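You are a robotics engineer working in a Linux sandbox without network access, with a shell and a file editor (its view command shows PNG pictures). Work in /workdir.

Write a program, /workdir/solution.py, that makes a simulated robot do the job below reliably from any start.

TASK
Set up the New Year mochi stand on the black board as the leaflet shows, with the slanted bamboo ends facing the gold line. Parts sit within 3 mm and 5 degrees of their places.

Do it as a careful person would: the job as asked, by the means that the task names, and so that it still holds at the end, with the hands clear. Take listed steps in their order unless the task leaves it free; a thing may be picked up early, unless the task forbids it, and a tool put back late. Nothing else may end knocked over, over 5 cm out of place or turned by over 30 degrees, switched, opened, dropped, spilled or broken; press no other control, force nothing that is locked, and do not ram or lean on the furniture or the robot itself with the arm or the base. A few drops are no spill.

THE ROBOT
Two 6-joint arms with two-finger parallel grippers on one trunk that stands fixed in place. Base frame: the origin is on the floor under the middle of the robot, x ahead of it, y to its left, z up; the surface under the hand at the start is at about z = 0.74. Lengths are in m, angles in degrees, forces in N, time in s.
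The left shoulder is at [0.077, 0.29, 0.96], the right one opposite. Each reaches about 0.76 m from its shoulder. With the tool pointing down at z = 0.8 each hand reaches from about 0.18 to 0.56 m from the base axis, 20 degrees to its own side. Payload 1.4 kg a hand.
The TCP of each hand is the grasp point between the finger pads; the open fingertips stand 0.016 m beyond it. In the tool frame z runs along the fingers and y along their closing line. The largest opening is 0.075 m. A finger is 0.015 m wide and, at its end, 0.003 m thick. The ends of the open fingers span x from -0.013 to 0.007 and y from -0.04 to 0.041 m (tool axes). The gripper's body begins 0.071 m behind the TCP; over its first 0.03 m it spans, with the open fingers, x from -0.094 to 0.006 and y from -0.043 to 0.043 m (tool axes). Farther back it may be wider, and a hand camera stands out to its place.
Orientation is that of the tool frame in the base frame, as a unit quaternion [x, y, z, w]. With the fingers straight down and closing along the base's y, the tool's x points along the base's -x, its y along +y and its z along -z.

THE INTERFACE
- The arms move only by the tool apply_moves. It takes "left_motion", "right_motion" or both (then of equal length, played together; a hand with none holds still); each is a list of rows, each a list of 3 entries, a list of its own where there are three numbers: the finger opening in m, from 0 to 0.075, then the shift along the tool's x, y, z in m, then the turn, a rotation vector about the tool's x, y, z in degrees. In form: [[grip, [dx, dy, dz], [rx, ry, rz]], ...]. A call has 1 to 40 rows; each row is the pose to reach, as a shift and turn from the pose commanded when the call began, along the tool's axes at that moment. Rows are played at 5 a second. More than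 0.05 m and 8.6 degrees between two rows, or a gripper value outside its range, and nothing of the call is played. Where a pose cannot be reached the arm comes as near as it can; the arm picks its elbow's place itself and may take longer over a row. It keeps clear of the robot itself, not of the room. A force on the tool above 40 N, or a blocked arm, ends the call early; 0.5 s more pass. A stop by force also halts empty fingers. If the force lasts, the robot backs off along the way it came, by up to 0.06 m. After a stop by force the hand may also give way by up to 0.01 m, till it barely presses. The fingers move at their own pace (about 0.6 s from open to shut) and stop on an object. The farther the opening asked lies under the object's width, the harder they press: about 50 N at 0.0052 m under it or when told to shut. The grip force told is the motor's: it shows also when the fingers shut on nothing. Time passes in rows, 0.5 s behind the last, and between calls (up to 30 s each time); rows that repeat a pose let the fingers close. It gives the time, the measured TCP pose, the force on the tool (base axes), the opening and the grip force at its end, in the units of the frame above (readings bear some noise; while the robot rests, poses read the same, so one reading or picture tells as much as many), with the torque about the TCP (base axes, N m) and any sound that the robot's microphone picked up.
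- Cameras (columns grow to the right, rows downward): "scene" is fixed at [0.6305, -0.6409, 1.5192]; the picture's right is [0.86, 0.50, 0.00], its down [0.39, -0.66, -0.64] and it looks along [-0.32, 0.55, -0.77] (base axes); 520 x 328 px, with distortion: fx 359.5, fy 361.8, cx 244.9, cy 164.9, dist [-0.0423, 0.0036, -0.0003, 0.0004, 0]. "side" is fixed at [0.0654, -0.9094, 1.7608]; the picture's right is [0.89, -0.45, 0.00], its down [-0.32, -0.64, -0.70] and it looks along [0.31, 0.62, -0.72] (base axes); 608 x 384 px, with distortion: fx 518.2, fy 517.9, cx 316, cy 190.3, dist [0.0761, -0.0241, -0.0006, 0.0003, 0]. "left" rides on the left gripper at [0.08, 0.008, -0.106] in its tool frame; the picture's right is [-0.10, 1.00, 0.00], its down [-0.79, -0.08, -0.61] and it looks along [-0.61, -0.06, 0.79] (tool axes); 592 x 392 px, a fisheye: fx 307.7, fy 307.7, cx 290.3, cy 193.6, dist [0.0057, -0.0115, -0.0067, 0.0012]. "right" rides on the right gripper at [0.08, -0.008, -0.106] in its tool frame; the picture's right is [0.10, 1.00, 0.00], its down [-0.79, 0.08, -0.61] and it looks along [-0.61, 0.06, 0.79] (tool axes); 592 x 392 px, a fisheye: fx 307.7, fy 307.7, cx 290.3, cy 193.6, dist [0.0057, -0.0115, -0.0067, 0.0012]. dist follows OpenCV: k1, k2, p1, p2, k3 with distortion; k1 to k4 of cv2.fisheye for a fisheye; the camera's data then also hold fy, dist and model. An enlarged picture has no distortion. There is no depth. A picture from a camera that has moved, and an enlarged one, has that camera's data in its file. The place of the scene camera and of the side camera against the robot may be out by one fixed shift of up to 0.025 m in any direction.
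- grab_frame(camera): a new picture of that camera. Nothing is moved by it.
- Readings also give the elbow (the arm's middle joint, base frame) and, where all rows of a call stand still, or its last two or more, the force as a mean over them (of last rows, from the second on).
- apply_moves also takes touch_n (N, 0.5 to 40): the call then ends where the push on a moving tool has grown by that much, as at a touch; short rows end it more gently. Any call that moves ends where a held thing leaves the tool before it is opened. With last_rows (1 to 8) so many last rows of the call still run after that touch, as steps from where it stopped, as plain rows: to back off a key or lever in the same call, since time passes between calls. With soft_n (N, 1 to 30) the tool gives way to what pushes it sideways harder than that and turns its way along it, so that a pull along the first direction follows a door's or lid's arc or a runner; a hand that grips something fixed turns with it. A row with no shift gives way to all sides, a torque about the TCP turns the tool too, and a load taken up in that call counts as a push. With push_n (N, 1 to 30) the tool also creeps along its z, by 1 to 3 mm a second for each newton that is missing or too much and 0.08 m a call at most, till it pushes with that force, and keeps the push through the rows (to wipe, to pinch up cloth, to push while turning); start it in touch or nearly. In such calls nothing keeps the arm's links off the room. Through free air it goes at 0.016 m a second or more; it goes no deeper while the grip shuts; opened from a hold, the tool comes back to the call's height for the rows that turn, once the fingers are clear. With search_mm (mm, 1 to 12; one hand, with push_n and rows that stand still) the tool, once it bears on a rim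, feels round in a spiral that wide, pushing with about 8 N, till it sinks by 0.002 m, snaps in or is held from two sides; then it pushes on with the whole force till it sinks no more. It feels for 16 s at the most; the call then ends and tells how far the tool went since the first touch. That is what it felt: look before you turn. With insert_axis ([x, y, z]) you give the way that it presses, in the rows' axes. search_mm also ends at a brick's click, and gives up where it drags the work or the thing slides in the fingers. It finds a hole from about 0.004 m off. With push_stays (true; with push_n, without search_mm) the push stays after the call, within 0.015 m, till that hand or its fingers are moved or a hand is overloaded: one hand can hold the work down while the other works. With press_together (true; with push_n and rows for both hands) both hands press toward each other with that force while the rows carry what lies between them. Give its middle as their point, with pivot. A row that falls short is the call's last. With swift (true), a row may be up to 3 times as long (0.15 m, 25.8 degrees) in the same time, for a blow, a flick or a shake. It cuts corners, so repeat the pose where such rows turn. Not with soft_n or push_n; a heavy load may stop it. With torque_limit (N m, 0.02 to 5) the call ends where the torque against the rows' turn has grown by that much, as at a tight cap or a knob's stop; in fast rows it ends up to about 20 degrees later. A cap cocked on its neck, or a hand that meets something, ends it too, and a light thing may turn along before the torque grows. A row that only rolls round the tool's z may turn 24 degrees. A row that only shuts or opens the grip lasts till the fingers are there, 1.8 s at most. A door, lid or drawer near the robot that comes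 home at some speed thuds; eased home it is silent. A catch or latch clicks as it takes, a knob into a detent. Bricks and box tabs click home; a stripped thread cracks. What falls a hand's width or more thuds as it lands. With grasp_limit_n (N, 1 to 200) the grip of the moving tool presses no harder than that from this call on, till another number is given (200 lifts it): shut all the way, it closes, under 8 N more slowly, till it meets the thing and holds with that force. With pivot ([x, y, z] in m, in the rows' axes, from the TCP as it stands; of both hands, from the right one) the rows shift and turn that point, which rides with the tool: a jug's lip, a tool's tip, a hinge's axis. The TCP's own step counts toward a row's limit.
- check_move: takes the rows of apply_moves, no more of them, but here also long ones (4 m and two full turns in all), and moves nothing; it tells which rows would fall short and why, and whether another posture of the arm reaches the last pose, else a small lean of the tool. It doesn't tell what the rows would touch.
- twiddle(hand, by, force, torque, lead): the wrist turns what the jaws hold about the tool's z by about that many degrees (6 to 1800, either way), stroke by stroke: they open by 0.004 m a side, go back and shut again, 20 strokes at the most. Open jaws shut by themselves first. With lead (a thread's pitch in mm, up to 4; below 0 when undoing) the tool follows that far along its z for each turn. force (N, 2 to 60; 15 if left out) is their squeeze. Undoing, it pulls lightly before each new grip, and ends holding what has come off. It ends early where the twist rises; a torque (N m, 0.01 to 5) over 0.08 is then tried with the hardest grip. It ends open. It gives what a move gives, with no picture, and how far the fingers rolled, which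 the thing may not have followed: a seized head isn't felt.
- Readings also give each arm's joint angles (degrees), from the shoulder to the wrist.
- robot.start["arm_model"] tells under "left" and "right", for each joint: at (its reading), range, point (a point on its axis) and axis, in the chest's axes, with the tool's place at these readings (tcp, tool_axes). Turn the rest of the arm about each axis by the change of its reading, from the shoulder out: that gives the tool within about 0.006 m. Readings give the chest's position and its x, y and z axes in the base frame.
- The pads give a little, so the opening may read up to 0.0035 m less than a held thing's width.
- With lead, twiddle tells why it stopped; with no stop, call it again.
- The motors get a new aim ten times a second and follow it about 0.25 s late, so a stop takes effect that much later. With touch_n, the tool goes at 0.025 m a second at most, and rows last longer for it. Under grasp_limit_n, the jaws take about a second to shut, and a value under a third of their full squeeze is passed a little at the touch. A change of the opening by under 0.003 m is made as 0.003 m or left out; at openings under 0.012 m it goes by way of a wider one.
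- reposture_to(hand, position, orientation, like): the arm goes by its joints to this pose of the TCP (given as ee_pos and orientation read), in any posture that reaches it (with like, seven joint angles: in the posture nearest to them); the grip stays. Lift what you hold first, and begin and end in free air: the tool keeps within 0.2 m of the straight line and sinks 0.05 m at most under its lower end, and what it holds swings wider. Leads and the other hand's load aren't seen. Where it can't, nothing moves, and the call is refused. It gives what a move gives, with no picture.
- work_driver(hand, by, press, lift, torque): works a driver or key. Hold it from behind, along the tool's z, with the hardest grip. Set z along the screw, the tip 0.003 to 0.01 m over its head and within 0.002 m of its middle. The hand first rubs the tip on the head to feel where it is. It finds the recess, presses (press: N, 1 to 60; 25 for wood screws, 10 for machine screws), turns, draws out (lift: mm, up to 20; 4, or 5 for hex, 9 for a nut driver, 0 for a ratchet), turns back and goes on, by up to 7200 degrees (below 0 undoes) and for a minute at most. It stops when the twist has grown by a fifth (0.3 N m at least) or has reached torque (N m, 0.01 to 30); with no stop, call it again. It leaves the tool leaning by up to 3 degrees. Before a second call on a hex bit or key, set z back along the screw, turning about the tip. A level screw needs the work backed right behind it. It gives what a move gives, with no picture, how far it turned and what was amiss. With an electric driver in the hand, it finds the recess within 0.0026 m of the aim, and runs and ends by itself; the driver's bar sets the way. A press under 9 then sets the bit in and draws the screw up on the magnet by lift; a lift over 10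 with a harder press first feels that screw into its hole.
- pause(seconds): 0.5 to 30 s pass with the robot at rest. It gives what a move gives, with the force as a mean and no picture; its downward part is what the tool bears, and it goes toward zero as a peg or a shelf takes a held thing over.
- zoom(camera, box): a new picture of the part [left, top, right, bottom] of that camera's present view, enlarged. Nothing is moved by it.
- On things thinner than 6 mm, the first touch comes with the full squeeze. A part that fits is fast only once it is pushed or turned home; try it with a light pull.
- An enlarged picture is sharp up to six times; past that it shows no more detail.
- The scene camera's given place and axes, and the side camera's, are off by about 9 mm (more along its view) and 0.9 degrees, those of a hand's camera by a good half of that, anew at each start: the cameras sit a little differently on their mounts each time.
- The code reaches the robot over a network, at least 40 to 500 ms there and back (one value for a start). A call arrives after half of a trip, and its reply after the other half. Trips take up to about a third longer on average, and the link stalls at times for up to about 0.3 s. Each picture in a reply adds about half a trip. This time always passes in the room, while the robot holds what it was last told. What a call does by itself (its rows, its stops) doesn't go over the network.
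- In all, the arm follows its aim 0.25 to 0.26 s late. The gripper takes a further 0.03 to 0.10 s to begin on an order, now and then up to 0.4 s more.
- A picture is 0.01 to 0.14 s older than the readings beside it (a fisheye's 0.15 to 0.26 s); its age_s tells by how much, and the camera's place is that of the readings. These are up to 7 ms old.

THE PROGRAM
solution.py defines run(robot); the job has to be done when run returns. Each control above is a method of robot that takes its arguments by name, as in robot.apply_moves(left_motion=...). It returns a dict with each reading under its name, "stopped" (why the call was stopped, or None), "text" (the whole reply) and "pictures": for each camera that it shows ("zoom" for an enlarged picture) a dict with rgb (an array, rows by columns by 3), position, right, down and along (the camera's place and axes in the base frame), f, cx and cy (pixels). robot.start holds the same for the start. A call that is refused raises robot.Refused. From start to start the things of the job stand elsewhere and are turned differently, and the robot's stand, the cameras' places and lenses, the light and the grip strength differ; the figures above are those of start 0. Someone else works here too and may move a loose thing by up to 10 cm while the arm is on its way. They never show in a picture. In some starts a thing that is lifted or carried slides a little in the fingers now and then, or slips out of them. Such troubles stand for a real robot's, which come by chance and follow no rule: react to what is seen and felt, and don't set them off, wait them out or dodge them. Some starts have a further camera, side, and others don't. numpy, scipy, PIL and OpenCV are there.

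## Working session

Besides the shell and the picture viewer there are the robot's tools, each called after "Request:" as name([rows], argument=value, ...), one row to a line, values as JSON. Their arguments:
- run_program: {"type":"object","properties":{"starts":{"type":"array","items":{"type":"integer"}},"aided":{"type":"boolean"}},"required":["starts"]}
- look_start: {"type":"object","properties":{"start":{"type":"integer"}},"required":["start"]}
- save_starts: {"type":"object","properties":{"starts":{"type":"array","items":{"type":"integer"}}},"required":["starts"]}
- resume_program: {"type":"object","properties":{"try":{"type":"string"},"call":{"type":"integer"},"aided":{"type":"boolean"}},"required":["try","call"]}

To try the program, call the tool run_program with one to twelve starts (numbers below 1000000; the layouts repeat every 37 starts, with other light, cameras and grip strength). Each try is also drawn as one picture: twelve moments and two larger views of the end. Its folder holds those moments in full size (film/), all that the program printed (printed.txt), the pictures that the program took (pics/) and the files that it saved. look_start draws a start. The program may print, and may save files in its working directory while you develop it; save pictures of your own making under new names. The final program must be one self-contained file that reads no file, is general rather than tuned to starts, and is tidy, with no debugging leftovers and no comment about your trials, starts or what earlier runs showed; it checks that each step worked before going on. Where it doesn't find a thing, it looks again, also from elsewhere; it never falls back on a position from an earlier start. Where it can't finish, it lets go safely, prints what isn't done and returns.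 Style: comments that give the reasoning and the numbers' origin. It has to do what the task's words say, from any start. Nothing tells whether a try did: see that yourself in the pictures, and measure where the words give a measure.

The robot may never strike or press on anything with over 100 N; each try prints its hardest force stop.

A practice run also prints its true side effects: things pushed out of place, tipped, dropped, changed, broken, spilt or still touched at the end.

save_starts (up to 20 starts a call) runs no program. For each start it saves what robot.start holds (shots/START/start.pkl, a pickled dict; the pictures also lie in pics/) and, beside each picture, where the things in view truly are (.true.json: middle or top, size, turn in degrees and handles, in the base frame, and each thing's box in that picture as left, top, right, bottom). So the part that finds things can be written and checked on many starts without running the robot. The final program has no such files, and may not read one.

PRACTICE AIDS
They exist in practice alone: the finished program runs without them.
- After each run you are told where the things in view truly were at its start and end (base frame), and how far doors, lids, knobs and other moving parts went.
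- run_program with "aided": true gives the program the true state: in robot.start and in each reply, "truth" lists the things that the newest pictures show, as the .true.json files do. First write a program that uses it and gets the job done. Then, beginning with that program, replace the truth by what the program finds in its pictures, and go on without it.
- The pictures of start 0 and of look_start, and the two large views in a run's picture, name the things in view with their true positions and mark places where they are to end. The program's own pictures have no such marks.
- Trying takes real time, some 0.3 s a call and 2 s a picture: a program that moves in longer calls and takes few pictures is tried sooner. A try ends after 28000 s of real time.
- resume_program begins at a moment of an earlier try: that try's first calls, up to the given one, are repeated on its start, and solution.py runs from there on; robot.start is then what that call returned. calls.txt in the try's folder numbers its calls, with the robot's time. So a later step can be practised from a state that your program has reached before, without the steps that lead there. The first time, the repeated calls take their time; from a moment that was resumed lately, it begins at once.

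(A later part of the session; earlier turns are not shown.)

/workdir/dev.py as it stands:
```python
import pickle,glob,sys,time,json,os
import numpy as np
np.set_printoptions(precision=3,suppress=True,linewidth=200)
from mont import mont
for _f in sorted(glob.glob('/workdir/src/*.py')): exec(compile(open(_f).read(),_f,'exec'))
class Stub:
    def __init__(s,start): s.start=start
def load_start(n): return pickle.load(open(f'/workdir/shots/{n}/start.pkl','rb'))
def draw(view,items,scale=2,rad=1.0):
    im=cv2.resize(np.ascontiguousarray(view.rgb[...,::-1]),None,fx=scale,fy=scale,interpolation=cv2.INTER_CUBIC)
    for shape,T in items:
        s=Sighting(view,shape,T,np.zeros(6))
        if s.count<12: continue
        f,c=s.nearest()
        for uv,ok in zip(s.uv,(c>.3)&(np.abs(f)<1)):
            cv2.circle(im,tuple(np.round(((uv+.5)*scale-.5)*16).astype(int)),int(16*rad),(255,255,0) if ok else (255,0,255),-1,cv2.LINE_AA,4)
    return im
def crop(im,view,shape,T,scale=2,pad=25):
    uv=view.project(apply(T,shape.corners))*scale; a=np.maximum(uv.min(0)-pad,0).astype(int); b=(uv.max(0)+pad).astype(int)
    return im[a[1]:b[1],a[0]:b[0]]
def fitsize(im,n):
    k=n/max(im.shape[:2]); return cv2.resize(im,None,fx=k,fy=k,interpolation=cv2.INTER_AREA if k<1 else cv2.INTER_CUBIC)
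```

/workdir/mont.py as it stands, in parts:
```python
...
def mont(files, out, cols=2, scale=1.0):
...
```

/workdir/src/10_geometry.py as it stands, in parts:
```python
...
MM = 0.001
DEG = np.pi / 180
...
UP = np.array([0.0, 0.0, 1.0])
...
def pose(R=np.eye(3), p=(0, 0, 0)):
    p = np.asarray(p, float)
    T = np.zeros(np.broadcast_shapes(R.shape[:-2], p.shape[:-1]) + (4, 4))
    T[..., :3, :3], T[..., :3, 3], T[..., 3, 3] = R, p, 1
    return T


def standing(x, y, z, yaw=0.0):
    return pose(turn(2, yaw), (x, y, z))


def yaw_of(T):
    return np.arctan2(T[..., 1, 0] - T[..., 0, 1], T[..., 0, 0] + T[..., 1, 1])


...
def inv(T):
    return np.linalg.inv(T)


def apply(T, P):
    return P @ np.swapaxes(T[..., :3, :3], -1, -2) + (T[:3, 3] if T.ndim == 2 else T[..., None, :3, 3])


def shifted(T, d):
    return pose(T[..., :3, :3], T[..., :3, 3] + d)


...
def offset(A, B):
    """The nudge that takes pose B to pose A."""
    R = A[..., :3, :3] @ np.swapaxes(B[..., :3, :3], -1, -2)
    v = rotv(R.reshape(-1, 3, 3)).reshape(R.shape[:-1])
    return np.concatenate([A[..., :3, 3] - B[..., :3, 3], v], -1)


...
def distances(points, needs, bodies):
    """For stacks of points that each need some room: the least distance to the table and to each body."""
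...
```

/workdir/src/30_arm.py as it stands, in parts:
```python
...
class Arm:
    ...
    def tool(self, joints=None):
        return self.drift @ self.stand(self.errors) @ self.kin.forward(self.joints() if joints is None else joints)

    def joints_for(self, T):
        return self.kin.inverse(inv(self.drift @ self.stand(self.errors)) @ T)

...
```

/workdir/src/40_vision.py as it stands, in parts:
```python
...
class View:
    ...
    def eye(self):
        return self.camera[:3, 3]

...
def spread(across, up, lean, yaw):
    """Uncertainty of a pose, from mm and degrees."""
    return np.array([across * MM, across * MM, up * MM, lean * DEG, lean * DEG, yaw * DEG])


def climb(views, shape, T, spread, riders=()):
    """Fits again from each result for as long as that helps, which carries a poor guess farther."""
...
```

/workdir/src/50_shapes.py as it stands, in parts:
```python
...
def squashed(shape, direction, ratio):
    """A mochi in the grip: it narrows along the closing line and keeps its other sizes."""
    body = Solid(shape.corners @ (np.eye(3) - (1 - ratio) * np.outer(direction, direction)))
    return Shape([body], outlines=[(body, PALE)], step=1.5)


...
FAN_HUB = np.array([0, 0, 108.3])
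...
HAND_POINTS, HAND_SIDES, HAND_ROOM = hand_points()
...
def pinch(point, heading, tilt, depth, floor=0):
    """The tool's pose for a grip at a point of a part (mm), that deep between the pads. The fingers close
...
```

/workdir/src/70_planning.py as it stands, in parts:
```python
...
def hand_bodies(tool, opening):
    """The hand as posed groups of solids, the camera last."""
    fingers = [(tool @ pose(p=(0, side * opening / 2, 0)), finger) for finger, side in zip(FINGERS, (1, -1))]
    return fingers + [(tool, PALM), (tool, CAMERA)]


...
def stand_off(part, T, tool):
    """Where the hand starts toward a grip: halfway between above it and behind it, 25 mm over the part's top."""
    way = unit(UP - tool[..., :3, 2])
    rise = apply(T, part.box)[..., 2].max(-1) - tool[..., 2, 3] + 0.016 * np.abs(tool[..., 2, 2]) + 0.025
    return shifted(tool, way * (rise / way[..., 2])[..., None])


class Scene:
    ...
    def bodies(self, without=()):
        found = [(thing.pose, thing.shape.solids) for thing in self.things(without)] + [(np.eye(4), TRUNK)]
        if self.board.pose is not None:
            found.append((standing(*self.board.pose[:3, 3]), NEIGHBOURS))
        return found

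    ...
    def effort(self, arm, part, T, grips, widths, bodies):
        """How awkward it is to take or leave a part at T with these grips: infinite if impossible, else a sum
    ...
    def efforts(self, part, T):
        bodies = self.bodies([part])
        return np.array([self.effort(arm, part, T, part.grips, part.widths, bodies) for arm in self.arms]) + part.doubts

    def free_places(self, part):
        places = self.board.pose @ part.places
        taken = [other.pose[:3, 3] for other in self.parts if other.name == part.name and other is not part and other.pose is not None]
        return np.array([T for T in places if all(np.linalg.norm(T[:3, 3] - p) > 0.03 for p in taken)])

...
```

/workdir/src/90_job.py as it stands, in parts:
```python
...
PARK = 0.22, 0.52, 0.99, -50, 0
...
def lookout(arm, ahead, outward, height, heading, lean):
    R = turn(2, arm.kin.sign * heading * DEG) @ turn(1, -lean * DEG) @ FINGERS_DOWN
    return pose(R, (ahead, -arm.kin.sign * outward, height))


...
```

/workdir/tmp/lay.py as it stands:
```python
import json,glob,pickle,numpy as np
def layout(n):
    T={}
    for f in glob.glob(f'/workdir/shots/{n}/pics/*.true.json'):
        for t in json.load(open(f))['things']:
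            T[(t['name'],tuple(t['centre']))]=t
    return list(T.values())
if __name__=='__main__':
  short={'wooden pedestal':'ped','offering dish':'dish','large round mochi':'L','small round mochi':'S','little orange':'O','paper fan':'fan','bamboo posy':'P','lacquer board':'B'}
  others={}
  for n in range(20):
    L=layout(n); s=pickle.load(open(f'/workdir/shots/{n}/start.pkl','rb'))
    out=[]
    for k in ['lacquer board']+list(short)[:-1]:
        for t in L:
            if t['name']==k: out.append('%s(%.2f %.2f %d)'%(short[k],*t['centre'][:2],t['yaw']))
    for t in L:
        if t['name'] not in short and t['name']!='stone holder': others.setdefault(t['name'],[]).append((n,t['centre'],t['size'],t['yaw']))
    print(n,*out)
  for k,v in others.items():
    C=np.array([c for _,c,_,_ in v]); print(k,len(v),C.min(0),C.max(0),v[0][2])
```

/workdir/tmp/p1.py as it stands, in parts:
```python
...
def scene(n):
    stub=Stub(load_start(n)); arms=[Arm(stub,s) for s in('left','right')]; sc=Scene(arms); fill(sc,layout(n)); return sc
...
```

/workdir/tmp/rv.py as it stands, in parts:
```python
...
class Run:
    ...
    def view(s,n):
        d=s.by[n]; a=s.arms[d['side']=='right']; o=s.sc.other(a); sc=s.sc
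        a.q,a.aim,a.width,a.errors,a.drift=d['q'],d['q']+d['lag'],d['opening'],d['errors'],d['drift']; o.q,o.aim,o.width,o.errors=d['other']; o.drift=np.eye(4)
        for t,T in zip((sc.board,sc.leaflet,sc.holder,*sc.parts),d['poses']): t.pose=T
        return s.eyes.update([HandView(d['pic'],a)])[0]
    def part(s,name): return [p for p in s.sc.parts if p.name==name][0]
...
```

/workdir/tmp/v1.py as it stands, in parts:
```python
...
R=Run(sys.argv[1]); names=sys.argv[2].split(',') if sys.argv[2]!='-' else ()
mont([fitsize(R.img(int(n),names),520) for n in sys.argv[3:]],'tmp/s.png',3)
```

```bash
cd /workdir && sed -n '/PLAN large/,/PLAN orange/p' runs/016_start0/log.txt | cut -c1-150 | tail -n +37 | grep -v "board True\|approach\|nudge\|grip @"; cat > tmp/v2.py <<'EOF'
from rv import *
ims=[]
for a in sys.argv[1:]:
    run,name,*ns=a.split(':'); R=Run(run)
    for n in ns:
        n=int(n); v=R.view(n); p=R.part(name); d=R.by[n]; S=p.shape
        if d['hold'] is not None and 'mochi' in name: S=squashed(S,(inv(p.pose)@d['tool'])[:3,1],(d['opening']+2*MM)/np.ptp(p.box[:,0])); v.screens=[s for s in v.screens if s[0] is not p.shape]
        im=draw(v,[(S,p.pose)],1,1.2); cv2.putText(im,str(n),(5,20),0,.6,(0,255,0),2); ims.append(fitsize(im,400))
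mont(ims,'tmp/s.png',4)
EOF
python3 tmp/v2.py 016_start18:pedestal:27:31:32 "016_start0:large mochi:83:110" 016_start16:fan:190:191:213
```

```text
  measure large mochi @116 t190 q0.88 n137 [-1.5 -1.5 1.0 | -0.9 0.4 0.0] est-truth -0.6 0.5 z0.5 yaw 0.0 lean 0.9/0
  MISPLACED large mochi 0.74
PLAN large mochi @116 t190 right cost 1.2 19/39 > 19/52 goal [-0.0, 0.0, 51.0] 
  measure large mochi @119 t196 q0.86 n137 [-0.1 -1.1 0.8 | 0.0 0.0 -0.0] est-truth -0.7 -0.6 z1.3 yaw 0.0 lean 0.9/0
  measure large mochi @122 t201 q0.88 n137 [0.2 0.2 -0.3 | 0.5 -0.0 -0.0] est-truth -0.5 -0.5 z1.0 yaw 0.0 lean 0.5/0
  measure large mochi @128 t211 q0.95 n92 [2.4 0.3 -1.3 | -0.6 -1.6 0.0] est-truth 1.7 0.4 z-0.0 yaw 0.0 lean 1.4/1
  SEATED True [-0.8 0.4 -0.5 | 0.2 0.5 1.1]
  measure large mochi @137 t224 q0.87 n137 [-2.0 0.5 0.8 | -0.1 0.4 0.0] est-truth 0.1 0.6 z0.3 yaw 0.0 lean 0.4/0
  MISPLACED large mochi 0.67
PLAN large mochi @137 t224 right cost 1.2 19/52 > 19/52 goal [-0.0, 0.0, 51.0] 
  measure large mochi @140 t228 q0.84 n137 [-0.2 -0.0 0.2 | 0.0 0.2 -0.0] est-truth -0.0 0.6 z0.5 yaw 0.0 lean 0.6/0
  measure large mochi @143 t232 q0.91 n137 [-0.1 -0.1 0.2 | 0.1 -0.3 -0.0] est-truth -0.2 0.5 z0.7 yaw 0.0 lean 0.3/0
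  measure large mochi @149 t239 q0.85 n97 [2.2 0.6 -1.1 | -0.2 -1.3 0.0] est-truth 1.4 0.2 z-0.2 yaw 0.0 lean 0.9/0
  SEATED True [0.3 -0.7 1.6 | -0.1 -0.3 -0.3]
  measure large mochi @154 t246 q0.89 n137 [-2.2 -0.3 1.0 | -0.1 0.5 0.0] est-truth -0.0 0.8 z0.5 yaw 0.0 lean 0.5/0
  MISPLACED large mochi 0.69
PLAN small mochi @154 t246 right cost 0.9 19/62 > 19/48 goal [0.0, 0.0, 75.0] 
  measure small mochi @157 t251 q0.96 n105 [-0.2 -1.7 1.2 | 0.1 -0.1 -0.0] est-truth 1.2 -1.1 z0.0 yaw 0.0 lean 0.1/0
  measure small mochi @160 t256 q0.93 n106 [0.2 1.0 0.6 | -0.2 -0.2 -0.0] est-truth 1.4 -0.1 z0.6 yaw 0.0 lean 0.3/0
  measure small mochi @166 t264 q0.64 n55 [1.2 -0.5 -1.6 | -0.3 -0.5 0.0] est-truth 1.1 -0.7 z0.0 yaw 0.0 lean 0.5/1
  measure small mochi @169 t266 q0.61 n56 [1.3 1.9 -0.8 | -0.1 -0.9 0.0] est-truth 2.8 1.2 z-0.6 yaw 0.0 lean 1.3/0
  SEATED True [-0.1 -0.0 1.2 | 0.4 0.3 -0.1]
  measure small mochi @176 t276 q0.89 n105 [-3.3 -1.2 1.4 | -0.1 0.2 0.0] est-truth -0.2 0.8 z0.9 yaw 0.0 lean 0.2/0
  MISPLACED small mochi 1.17
PLAN small mochi @176 t276 right cost 0.5 19/51 > 19/48 goal [0.0, 0.0, 75.0] 
  measure small mochi @179 t280 q0.85 n105 [-0.5 -0.5 0.6 | -0.0 0.1 -0.0] est-truth -0.7 0.3 z1.4 yaw 0.0 lean 0.3/0
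  measure small mochi @182 t285 q0.84 n105 [0.9 0.5 0.6 | 0.0 -0.2 0.0] est-truth 0.2 0.7 z2.0 yaw 0.0 lean 0.1/0
  measure small mochi @188 t292 q0.81 n62 [0.5 0.5 -1.1 | -0.3 -0.3 0.0] est-truth 0.9 0.7 z0.5 yaw 0.0 lean 0.3/0
  SEATED True [-0.3 -0.4 1.7 | 0.1 0.3 -0.2]
  measure small mochi @193 t299 q0.90 n105 [-1.3 -0.0 1.5 | -0.0 0.4 -0.0] est-truth -0.4 1.0 z1.0 yaw 0.0 lean 0.4/0
  MISPLACED small mochi 0.52
PLAN orange @193 t299 right cost 0.8 20/26 > 19/12 goal [0.0, -0.0, 94.0] 
```

View /workdir/tmp/s.png

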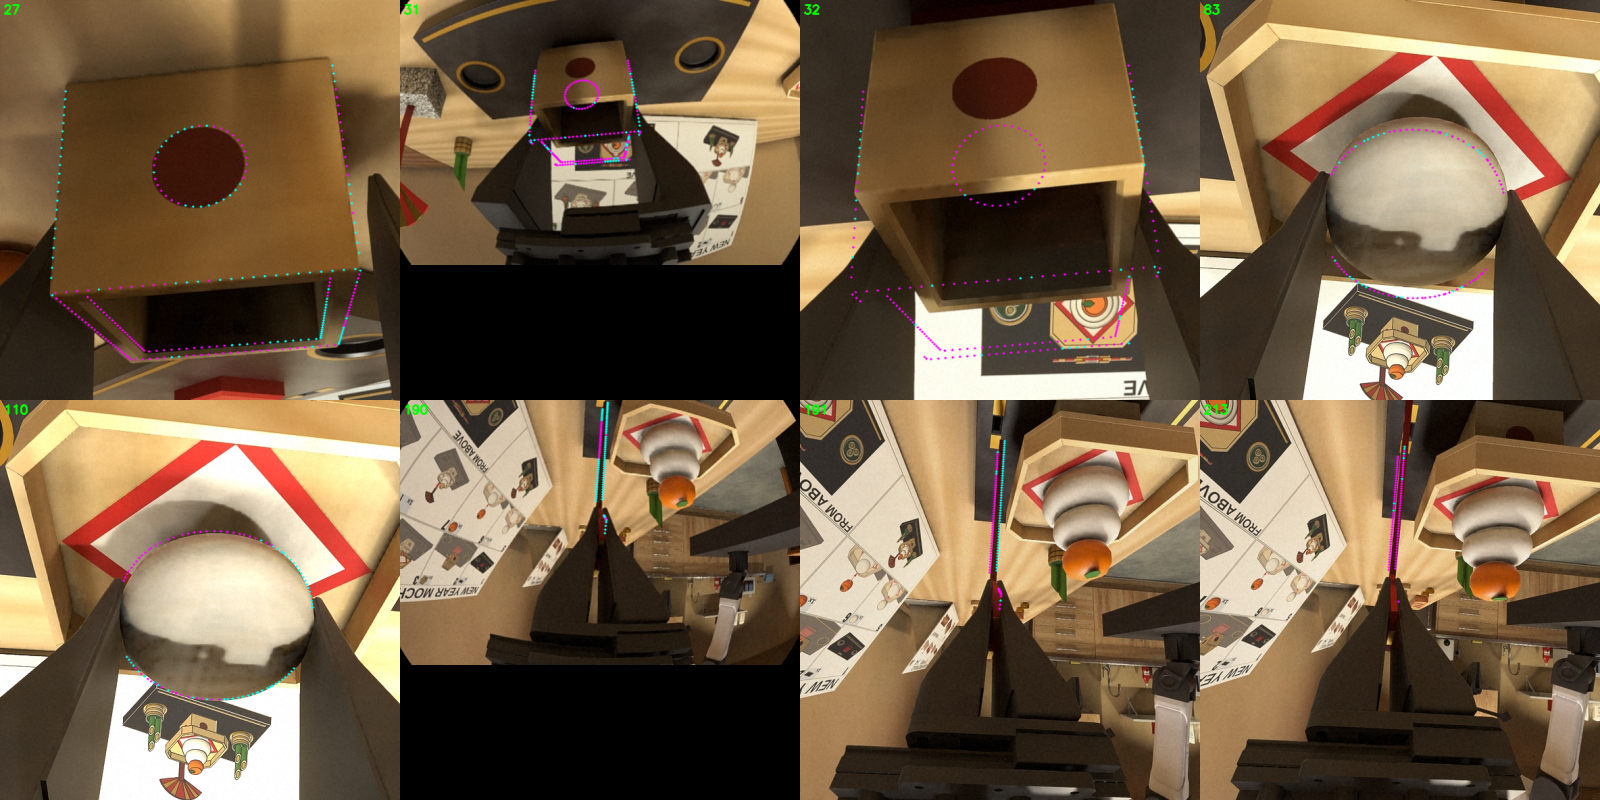

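```bash
cd /workdir && cat > tmp/t3.py <<'EOF'
from rv import *
R=Run('016_start18'); v=R.view(32); p=R.part('pedestal')
for d in (0,5,10,15,20,25):
    f=climb([v],p.shape,shifted(p.pose,-d*MM*UP),spread(2,3,2,3)); o=offset(f.pose,p.pose); print(d,'%.2f'%f.quality,o[:3]/MM,o[3:]/DEG)
print(v.tool()[:3,2])
EOF
python3 tmp/t3.py; cat > tmp/f1.py <<'EOF'
from p1 import *
def prep(n):
    sc=scene(n)
    if sc.leaflet.pose is None: sc.leaflet.pose=standing(sc.board.pose[0,3]+.215,sc.board.pose[1,3]+(.07 if n in(16,18) else 0),.74)
    for p in sc.parts[:5]: p.pose=sc.free_places(p)[0]
    for a in sc.arms: a.q=a.aim=a.joints_for(lookout(a,*PARK))
    return sc
def tag(G):
    z=G[:3,2]; 
    if abs(G[0,1])>.9: return 'F%+d%s'%(round(np.arctan2(z[1],-z[2])/DEG),'a' if G[0,1]>0 else 'b')
    return 'S%+d'%round(np.arctan2(z[0],-z[2])/DEG)
if __name__=='__main__':
  for n in map(int,sys.argv[1:]):
    sc=prep(n); p=sc.fan; here=sc.efforts(p,p.pose); there=sc.efforts(p,sc.free_places(p)[0])
    def s(c,a):
        g={}
        for i in np.nonzero(np.isfinite(c[a]))[0]:
            t=tag(p.grips[i]); k=t[0]+(t[-1] if t[0]=='F' else ''); g.setdefault(k,[]).append(int(t[1:].rstrip('ab')))
        return 'lr'[a]+':'+','.join('%s%d..%d'%(k,min(v),max(v)) for k,v in g.items())
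    print(n,'B',sc.board.pose[:2,3],'fan',p.pose[:2,3],round(yaw_of(p.pose)/DEG),'| here',s(here,0),s(here,1),'| there',s(there,0),s(there,1))
EOF
cd tmp && python3 f1.py 0 1 2 3 4 5 6 7 8 9 10 11 12 13 14 15 16 17 18 19
```

```text
0 0.23 [0.515 0.012 4.224] [ 0.856  0.222 -0.394]
5 0.93 [  4.132   0.226 -16.133] [ 0.089 -7.24   0.978]
10 0.94 [  4.265   0.197 -16.152] [ 0.053 -7.376  0.964]
15 0.93 [  4.096   0.196 -16.135] [ 0.06  -7.193  0.932]
20 0.94 [  4.232   0.178 -16.154] [ 0.026 -7.336  0.947]
25 0.93 [  4.18    0.176 -16.157] [ 0.023 -7.263  0.942]
[ 0.49   0.01  -0.872]
0 B [ 0.452 -0.095] fan [ 0.547 -0.341] -32 | here l: r:Fb20..85,Fa5..80,S60..70 | there l:Fa-90..-45 r:Fb25..75,Fa10..80
1 B [0.502 0.055] fan [ 0.583 -0.207] 0 | here l: r:S60..70 | there l:Fb-75..-35,Fa-85..-55 r:Fb60..90
2 B [ 0.502 -0.045] fan [ 0.526 -0.325] -6 | here l: r:S60..70 | there l:Fa-90..-60 r:Fb55..85,Fa40..75
3 B [0.452 0.005] fan [ 0.493 -0.302] -27 | here l: r:Fb0..75,Fa-5..80,S60..70 | there l:Fb-60..-20,Fa-90..-35 r:Fb35..90,Fa20..55
4 B [ 0.452 -0.095] fan [ 0.486 -0.358] 35 | here l:Fa-90..-80 r:Fa-85..-5 | there l:Fa-90..-45 r:Fb25..75,Fa10..80
5 B [ 0.552 -0.095] fan [ 0.696 -0.369] -14 | here l: r:S60..70 | there l:Fa-90..-80 r:
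6 B [0.502 0.055] fan [ 0.583 -0.213] -1 | here l: r:S60..70 | there l:Fb-75..-35,Fa-85..-55 r:Fb60..90
7 B [ 0.452 -0.045] fan [ 0.547 -0.241] -20 | here l: r:Fb20..80,Fa5..80,S60..60 | there l:Fa-90..-40 r:Fb30..80,Fa15..70
8 B [ 0.452 -0.095] fan [ 0.491 -0.342] -18 | here l: r:Fb-5..50,Fa-10..55 | there l:Fa-90..-45 r:Fb25..75,Fa10..80
9 B [ 0.452 -0.045] fan [ 0.529 -0.24 ] -11 | here l: r:Fb15..60,Fa5..65,S60..70 | there l:Fa-90..-40 r:Fb30..80,Fa15..70
10 B [ 0.452 -0.045] fan [ 0.588 -0.319] -24 | here l: r:Fb45..70,Fa25..75,S60..70 | there l:Fa-90..-40 r:Fb30..85,Fa15..70
11 B [0.502 0.005] fan [ 0.638 -0.27 ] -5 | here l: r:S60..70 | there l:Fb-60..-40,Fa-90..-55 r:Fb55..90,Fa40..60
12 B [0.502 0.055] fan [ 0.584 -0.201] 7 | here l: r:S60..70 | there l:Fb-75..-35,Fa-85..-55 r:Fb60..90
13 B [ 0.452 -0.045] fan [ 0.603 -0.324] 33 | here l: r:Fb-45..-30,Fa-90..-30,S60..70 | there l:Fa-90..-40 r:Fb30..80,Fa15..70
14 B [ 0.452 -0.045] fan [ 0.551 -0.333] -29 | here l: r:Fb20..80,Fa10..80,S60..70 | there l:Fa-90..-40 r:Fb30..85,Fa15..70
15 B [ 0.552 -0.095] fan [ 0.613 -0.335] -32 | here l: r:Fb45..75,Fa25..50,S60..70 | there l:Fa-90..-80 r:
16 B [ 0.452 -0.045] fan [ 0.448 -0.237] -9 | here l:S60..60 r:Fb-10..65,Fa-15..70,S60..70 | there l:Fa-90..-40 r:Fb30..85,Fa15..70
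17 B [0.502 0.005] fan [ 0.528 -0.244] 6 | here l: r:S60..70 | there l:Fb-60..-40,Fa-90..-55 r:Fb55..90,Fa40..60
18 B [0.502 0.005] fan [ 0.502 -0.196] -26 | here l:S60..70 r:Fb10..90,Fa40..45,S60..70 | there l:Fb-60..-40,Fa-90..-55 r:Fb55..85,Fa40..60
19 B [0.452 0.105] fan [ 0.51  -0.204] 1 | here l:Fa-95..-60,S70..70 r:Fb15..35,Fa0..45,S60..70 | there l:Fb-75..-10,Fa-75..-25 r:Fb50..90
```

```bash
cd /workdir && cat > tmp/f2.py <<'EOF'
from f1 import *
sc=prep(1); p=sc.fan; print(sc.arms[0].kin.low/DEG,sc.arms[0].kin.high/DEG)
def gap(G,wg,H,wh):
    # taker H approaching open, giver G shut; then giver leaving open
    I=np.eye(4); out=[]
    for A,wa,B,wb in((H,wh+14*MM,G,wg),(G,wg+14*MM,H,wh)):
        S=stand_off(p,I,A); tools=np.array([shifted(A,(S-A)[:3,3]*k) for k in(0,.15,.3,.6,1)])
        out.append(distances(apply(tools,HAND_POINTS+HAND_SIDES*wa/2),HAND_ROOM*.5,hand_bodies(B,wb))[:,1:].min())
    return min(out)/MM
for z,t,d in((80,60,6),(72,70,6),(80,70,6),(80,75,6),(90,80,6),(90,80,4.5),(97,85,6)):
    G=pinch((0,0,z),0,t,d); row=[]
    for rad,spk,dep in((30,45,12),(36,50,10),(40,52,8)):
        for way,tilt in((-1,50),(-1,65),(-1,85),(1,-50),(1,-65)):
            s=-way*np.sign(tilt)*spk*DEG; H=pinch(FAN_HUB+(0,rad*np.sin(s),rad*np.cos(s)),90*way,tilt,dep)
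            row.append('%s:%3.0f'%(tag(H) if z==80 and t==60 else '',gap(G,.01,H,.003)))
        row.append('|')
    ok=[]
    for n in(1,2,5,11,13,17):
        if n not in globals().setdefault('SC',{}): SC[n]=prep(n)
        s=SC[n]; ok.append('%.1f'%s.effort(s.arms[1],s.fan,s.fan.pose,G[None],np.array([.01]),s.bodies([s.fan]))[0])
    print(z,t,d,*row,ok)
EOF
cd tmp && python3 f2.py
```

```text
[-148.  -88.    2.  -88.    2. -118.] [173. 118. 175.  88. 178. 118.]
80 60 6 F-50a:-14 F-65a: -4 F-85a: -2 F-50b: -1 F-65b: -0 | F-50a: -8 F-65a:  1 F-85a:  2 F-50b:  4 F-65b:  3 | F-50a: -5 F-65a:  4 F-85a:  5 F-50b:  5 F-65b:  6 | ['0.2', '0.2', '0.6', '0.2', '0.2', '0.2']
72 70 6 :  5 :  8 :  9 : 10 : 11 | :  6 :  9 : 10 : 12 : 13 | : 10 : 12 : 12 : 13 : 14 | ['0.4', '0.4', '0.9', '0.4', '0.4', '0.4']
80 70 6 :  2 :  4 :  4 :  6 :  7 | :  3 :  8 :  7 :  8 :  8 | :  7 : 13 :  9 : 12 : 10 | ['0.3', '0.4', '0.9', '0.3', '0.3', '0.4']
80 75 6 :  6 :  7 :  8 :  9 : 11 | : 12 :  9 : 10 : 11 : 12 | : 13 : 14 : 11 : 14 : 13 | ['0.5', '0.7', 'inf', '0.5', '0.5', '0.7']
90 80 6 :  6 :  3 :  5 :  6 :  8 | :  9 :  8 :  7 : 10 :  9 | : 14 : 13 : 12 : 14 : 13 | ['0.7', '1.4', 'inf', '0.6', '0.6', '1.3']
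90 80 4.5 :  6 :  3 :  5 :  6 :  8 | : 10 :  9 :  7 : 10 : 10 | : 14 : 13 : 12 : 15 : 14 | ['0.7', '1.4', 'inf', '0.6', '0.6', '1.3']
97 85 6 :  2 :  2 :  2 :  3 :  5 | :  9 :  9 :  7 :  9 :  8 | : 12 : 11 :  9 : 12 : 11 | ['1.4', 'inf', 'inf', '1.0', '1.0', 'inf']
```

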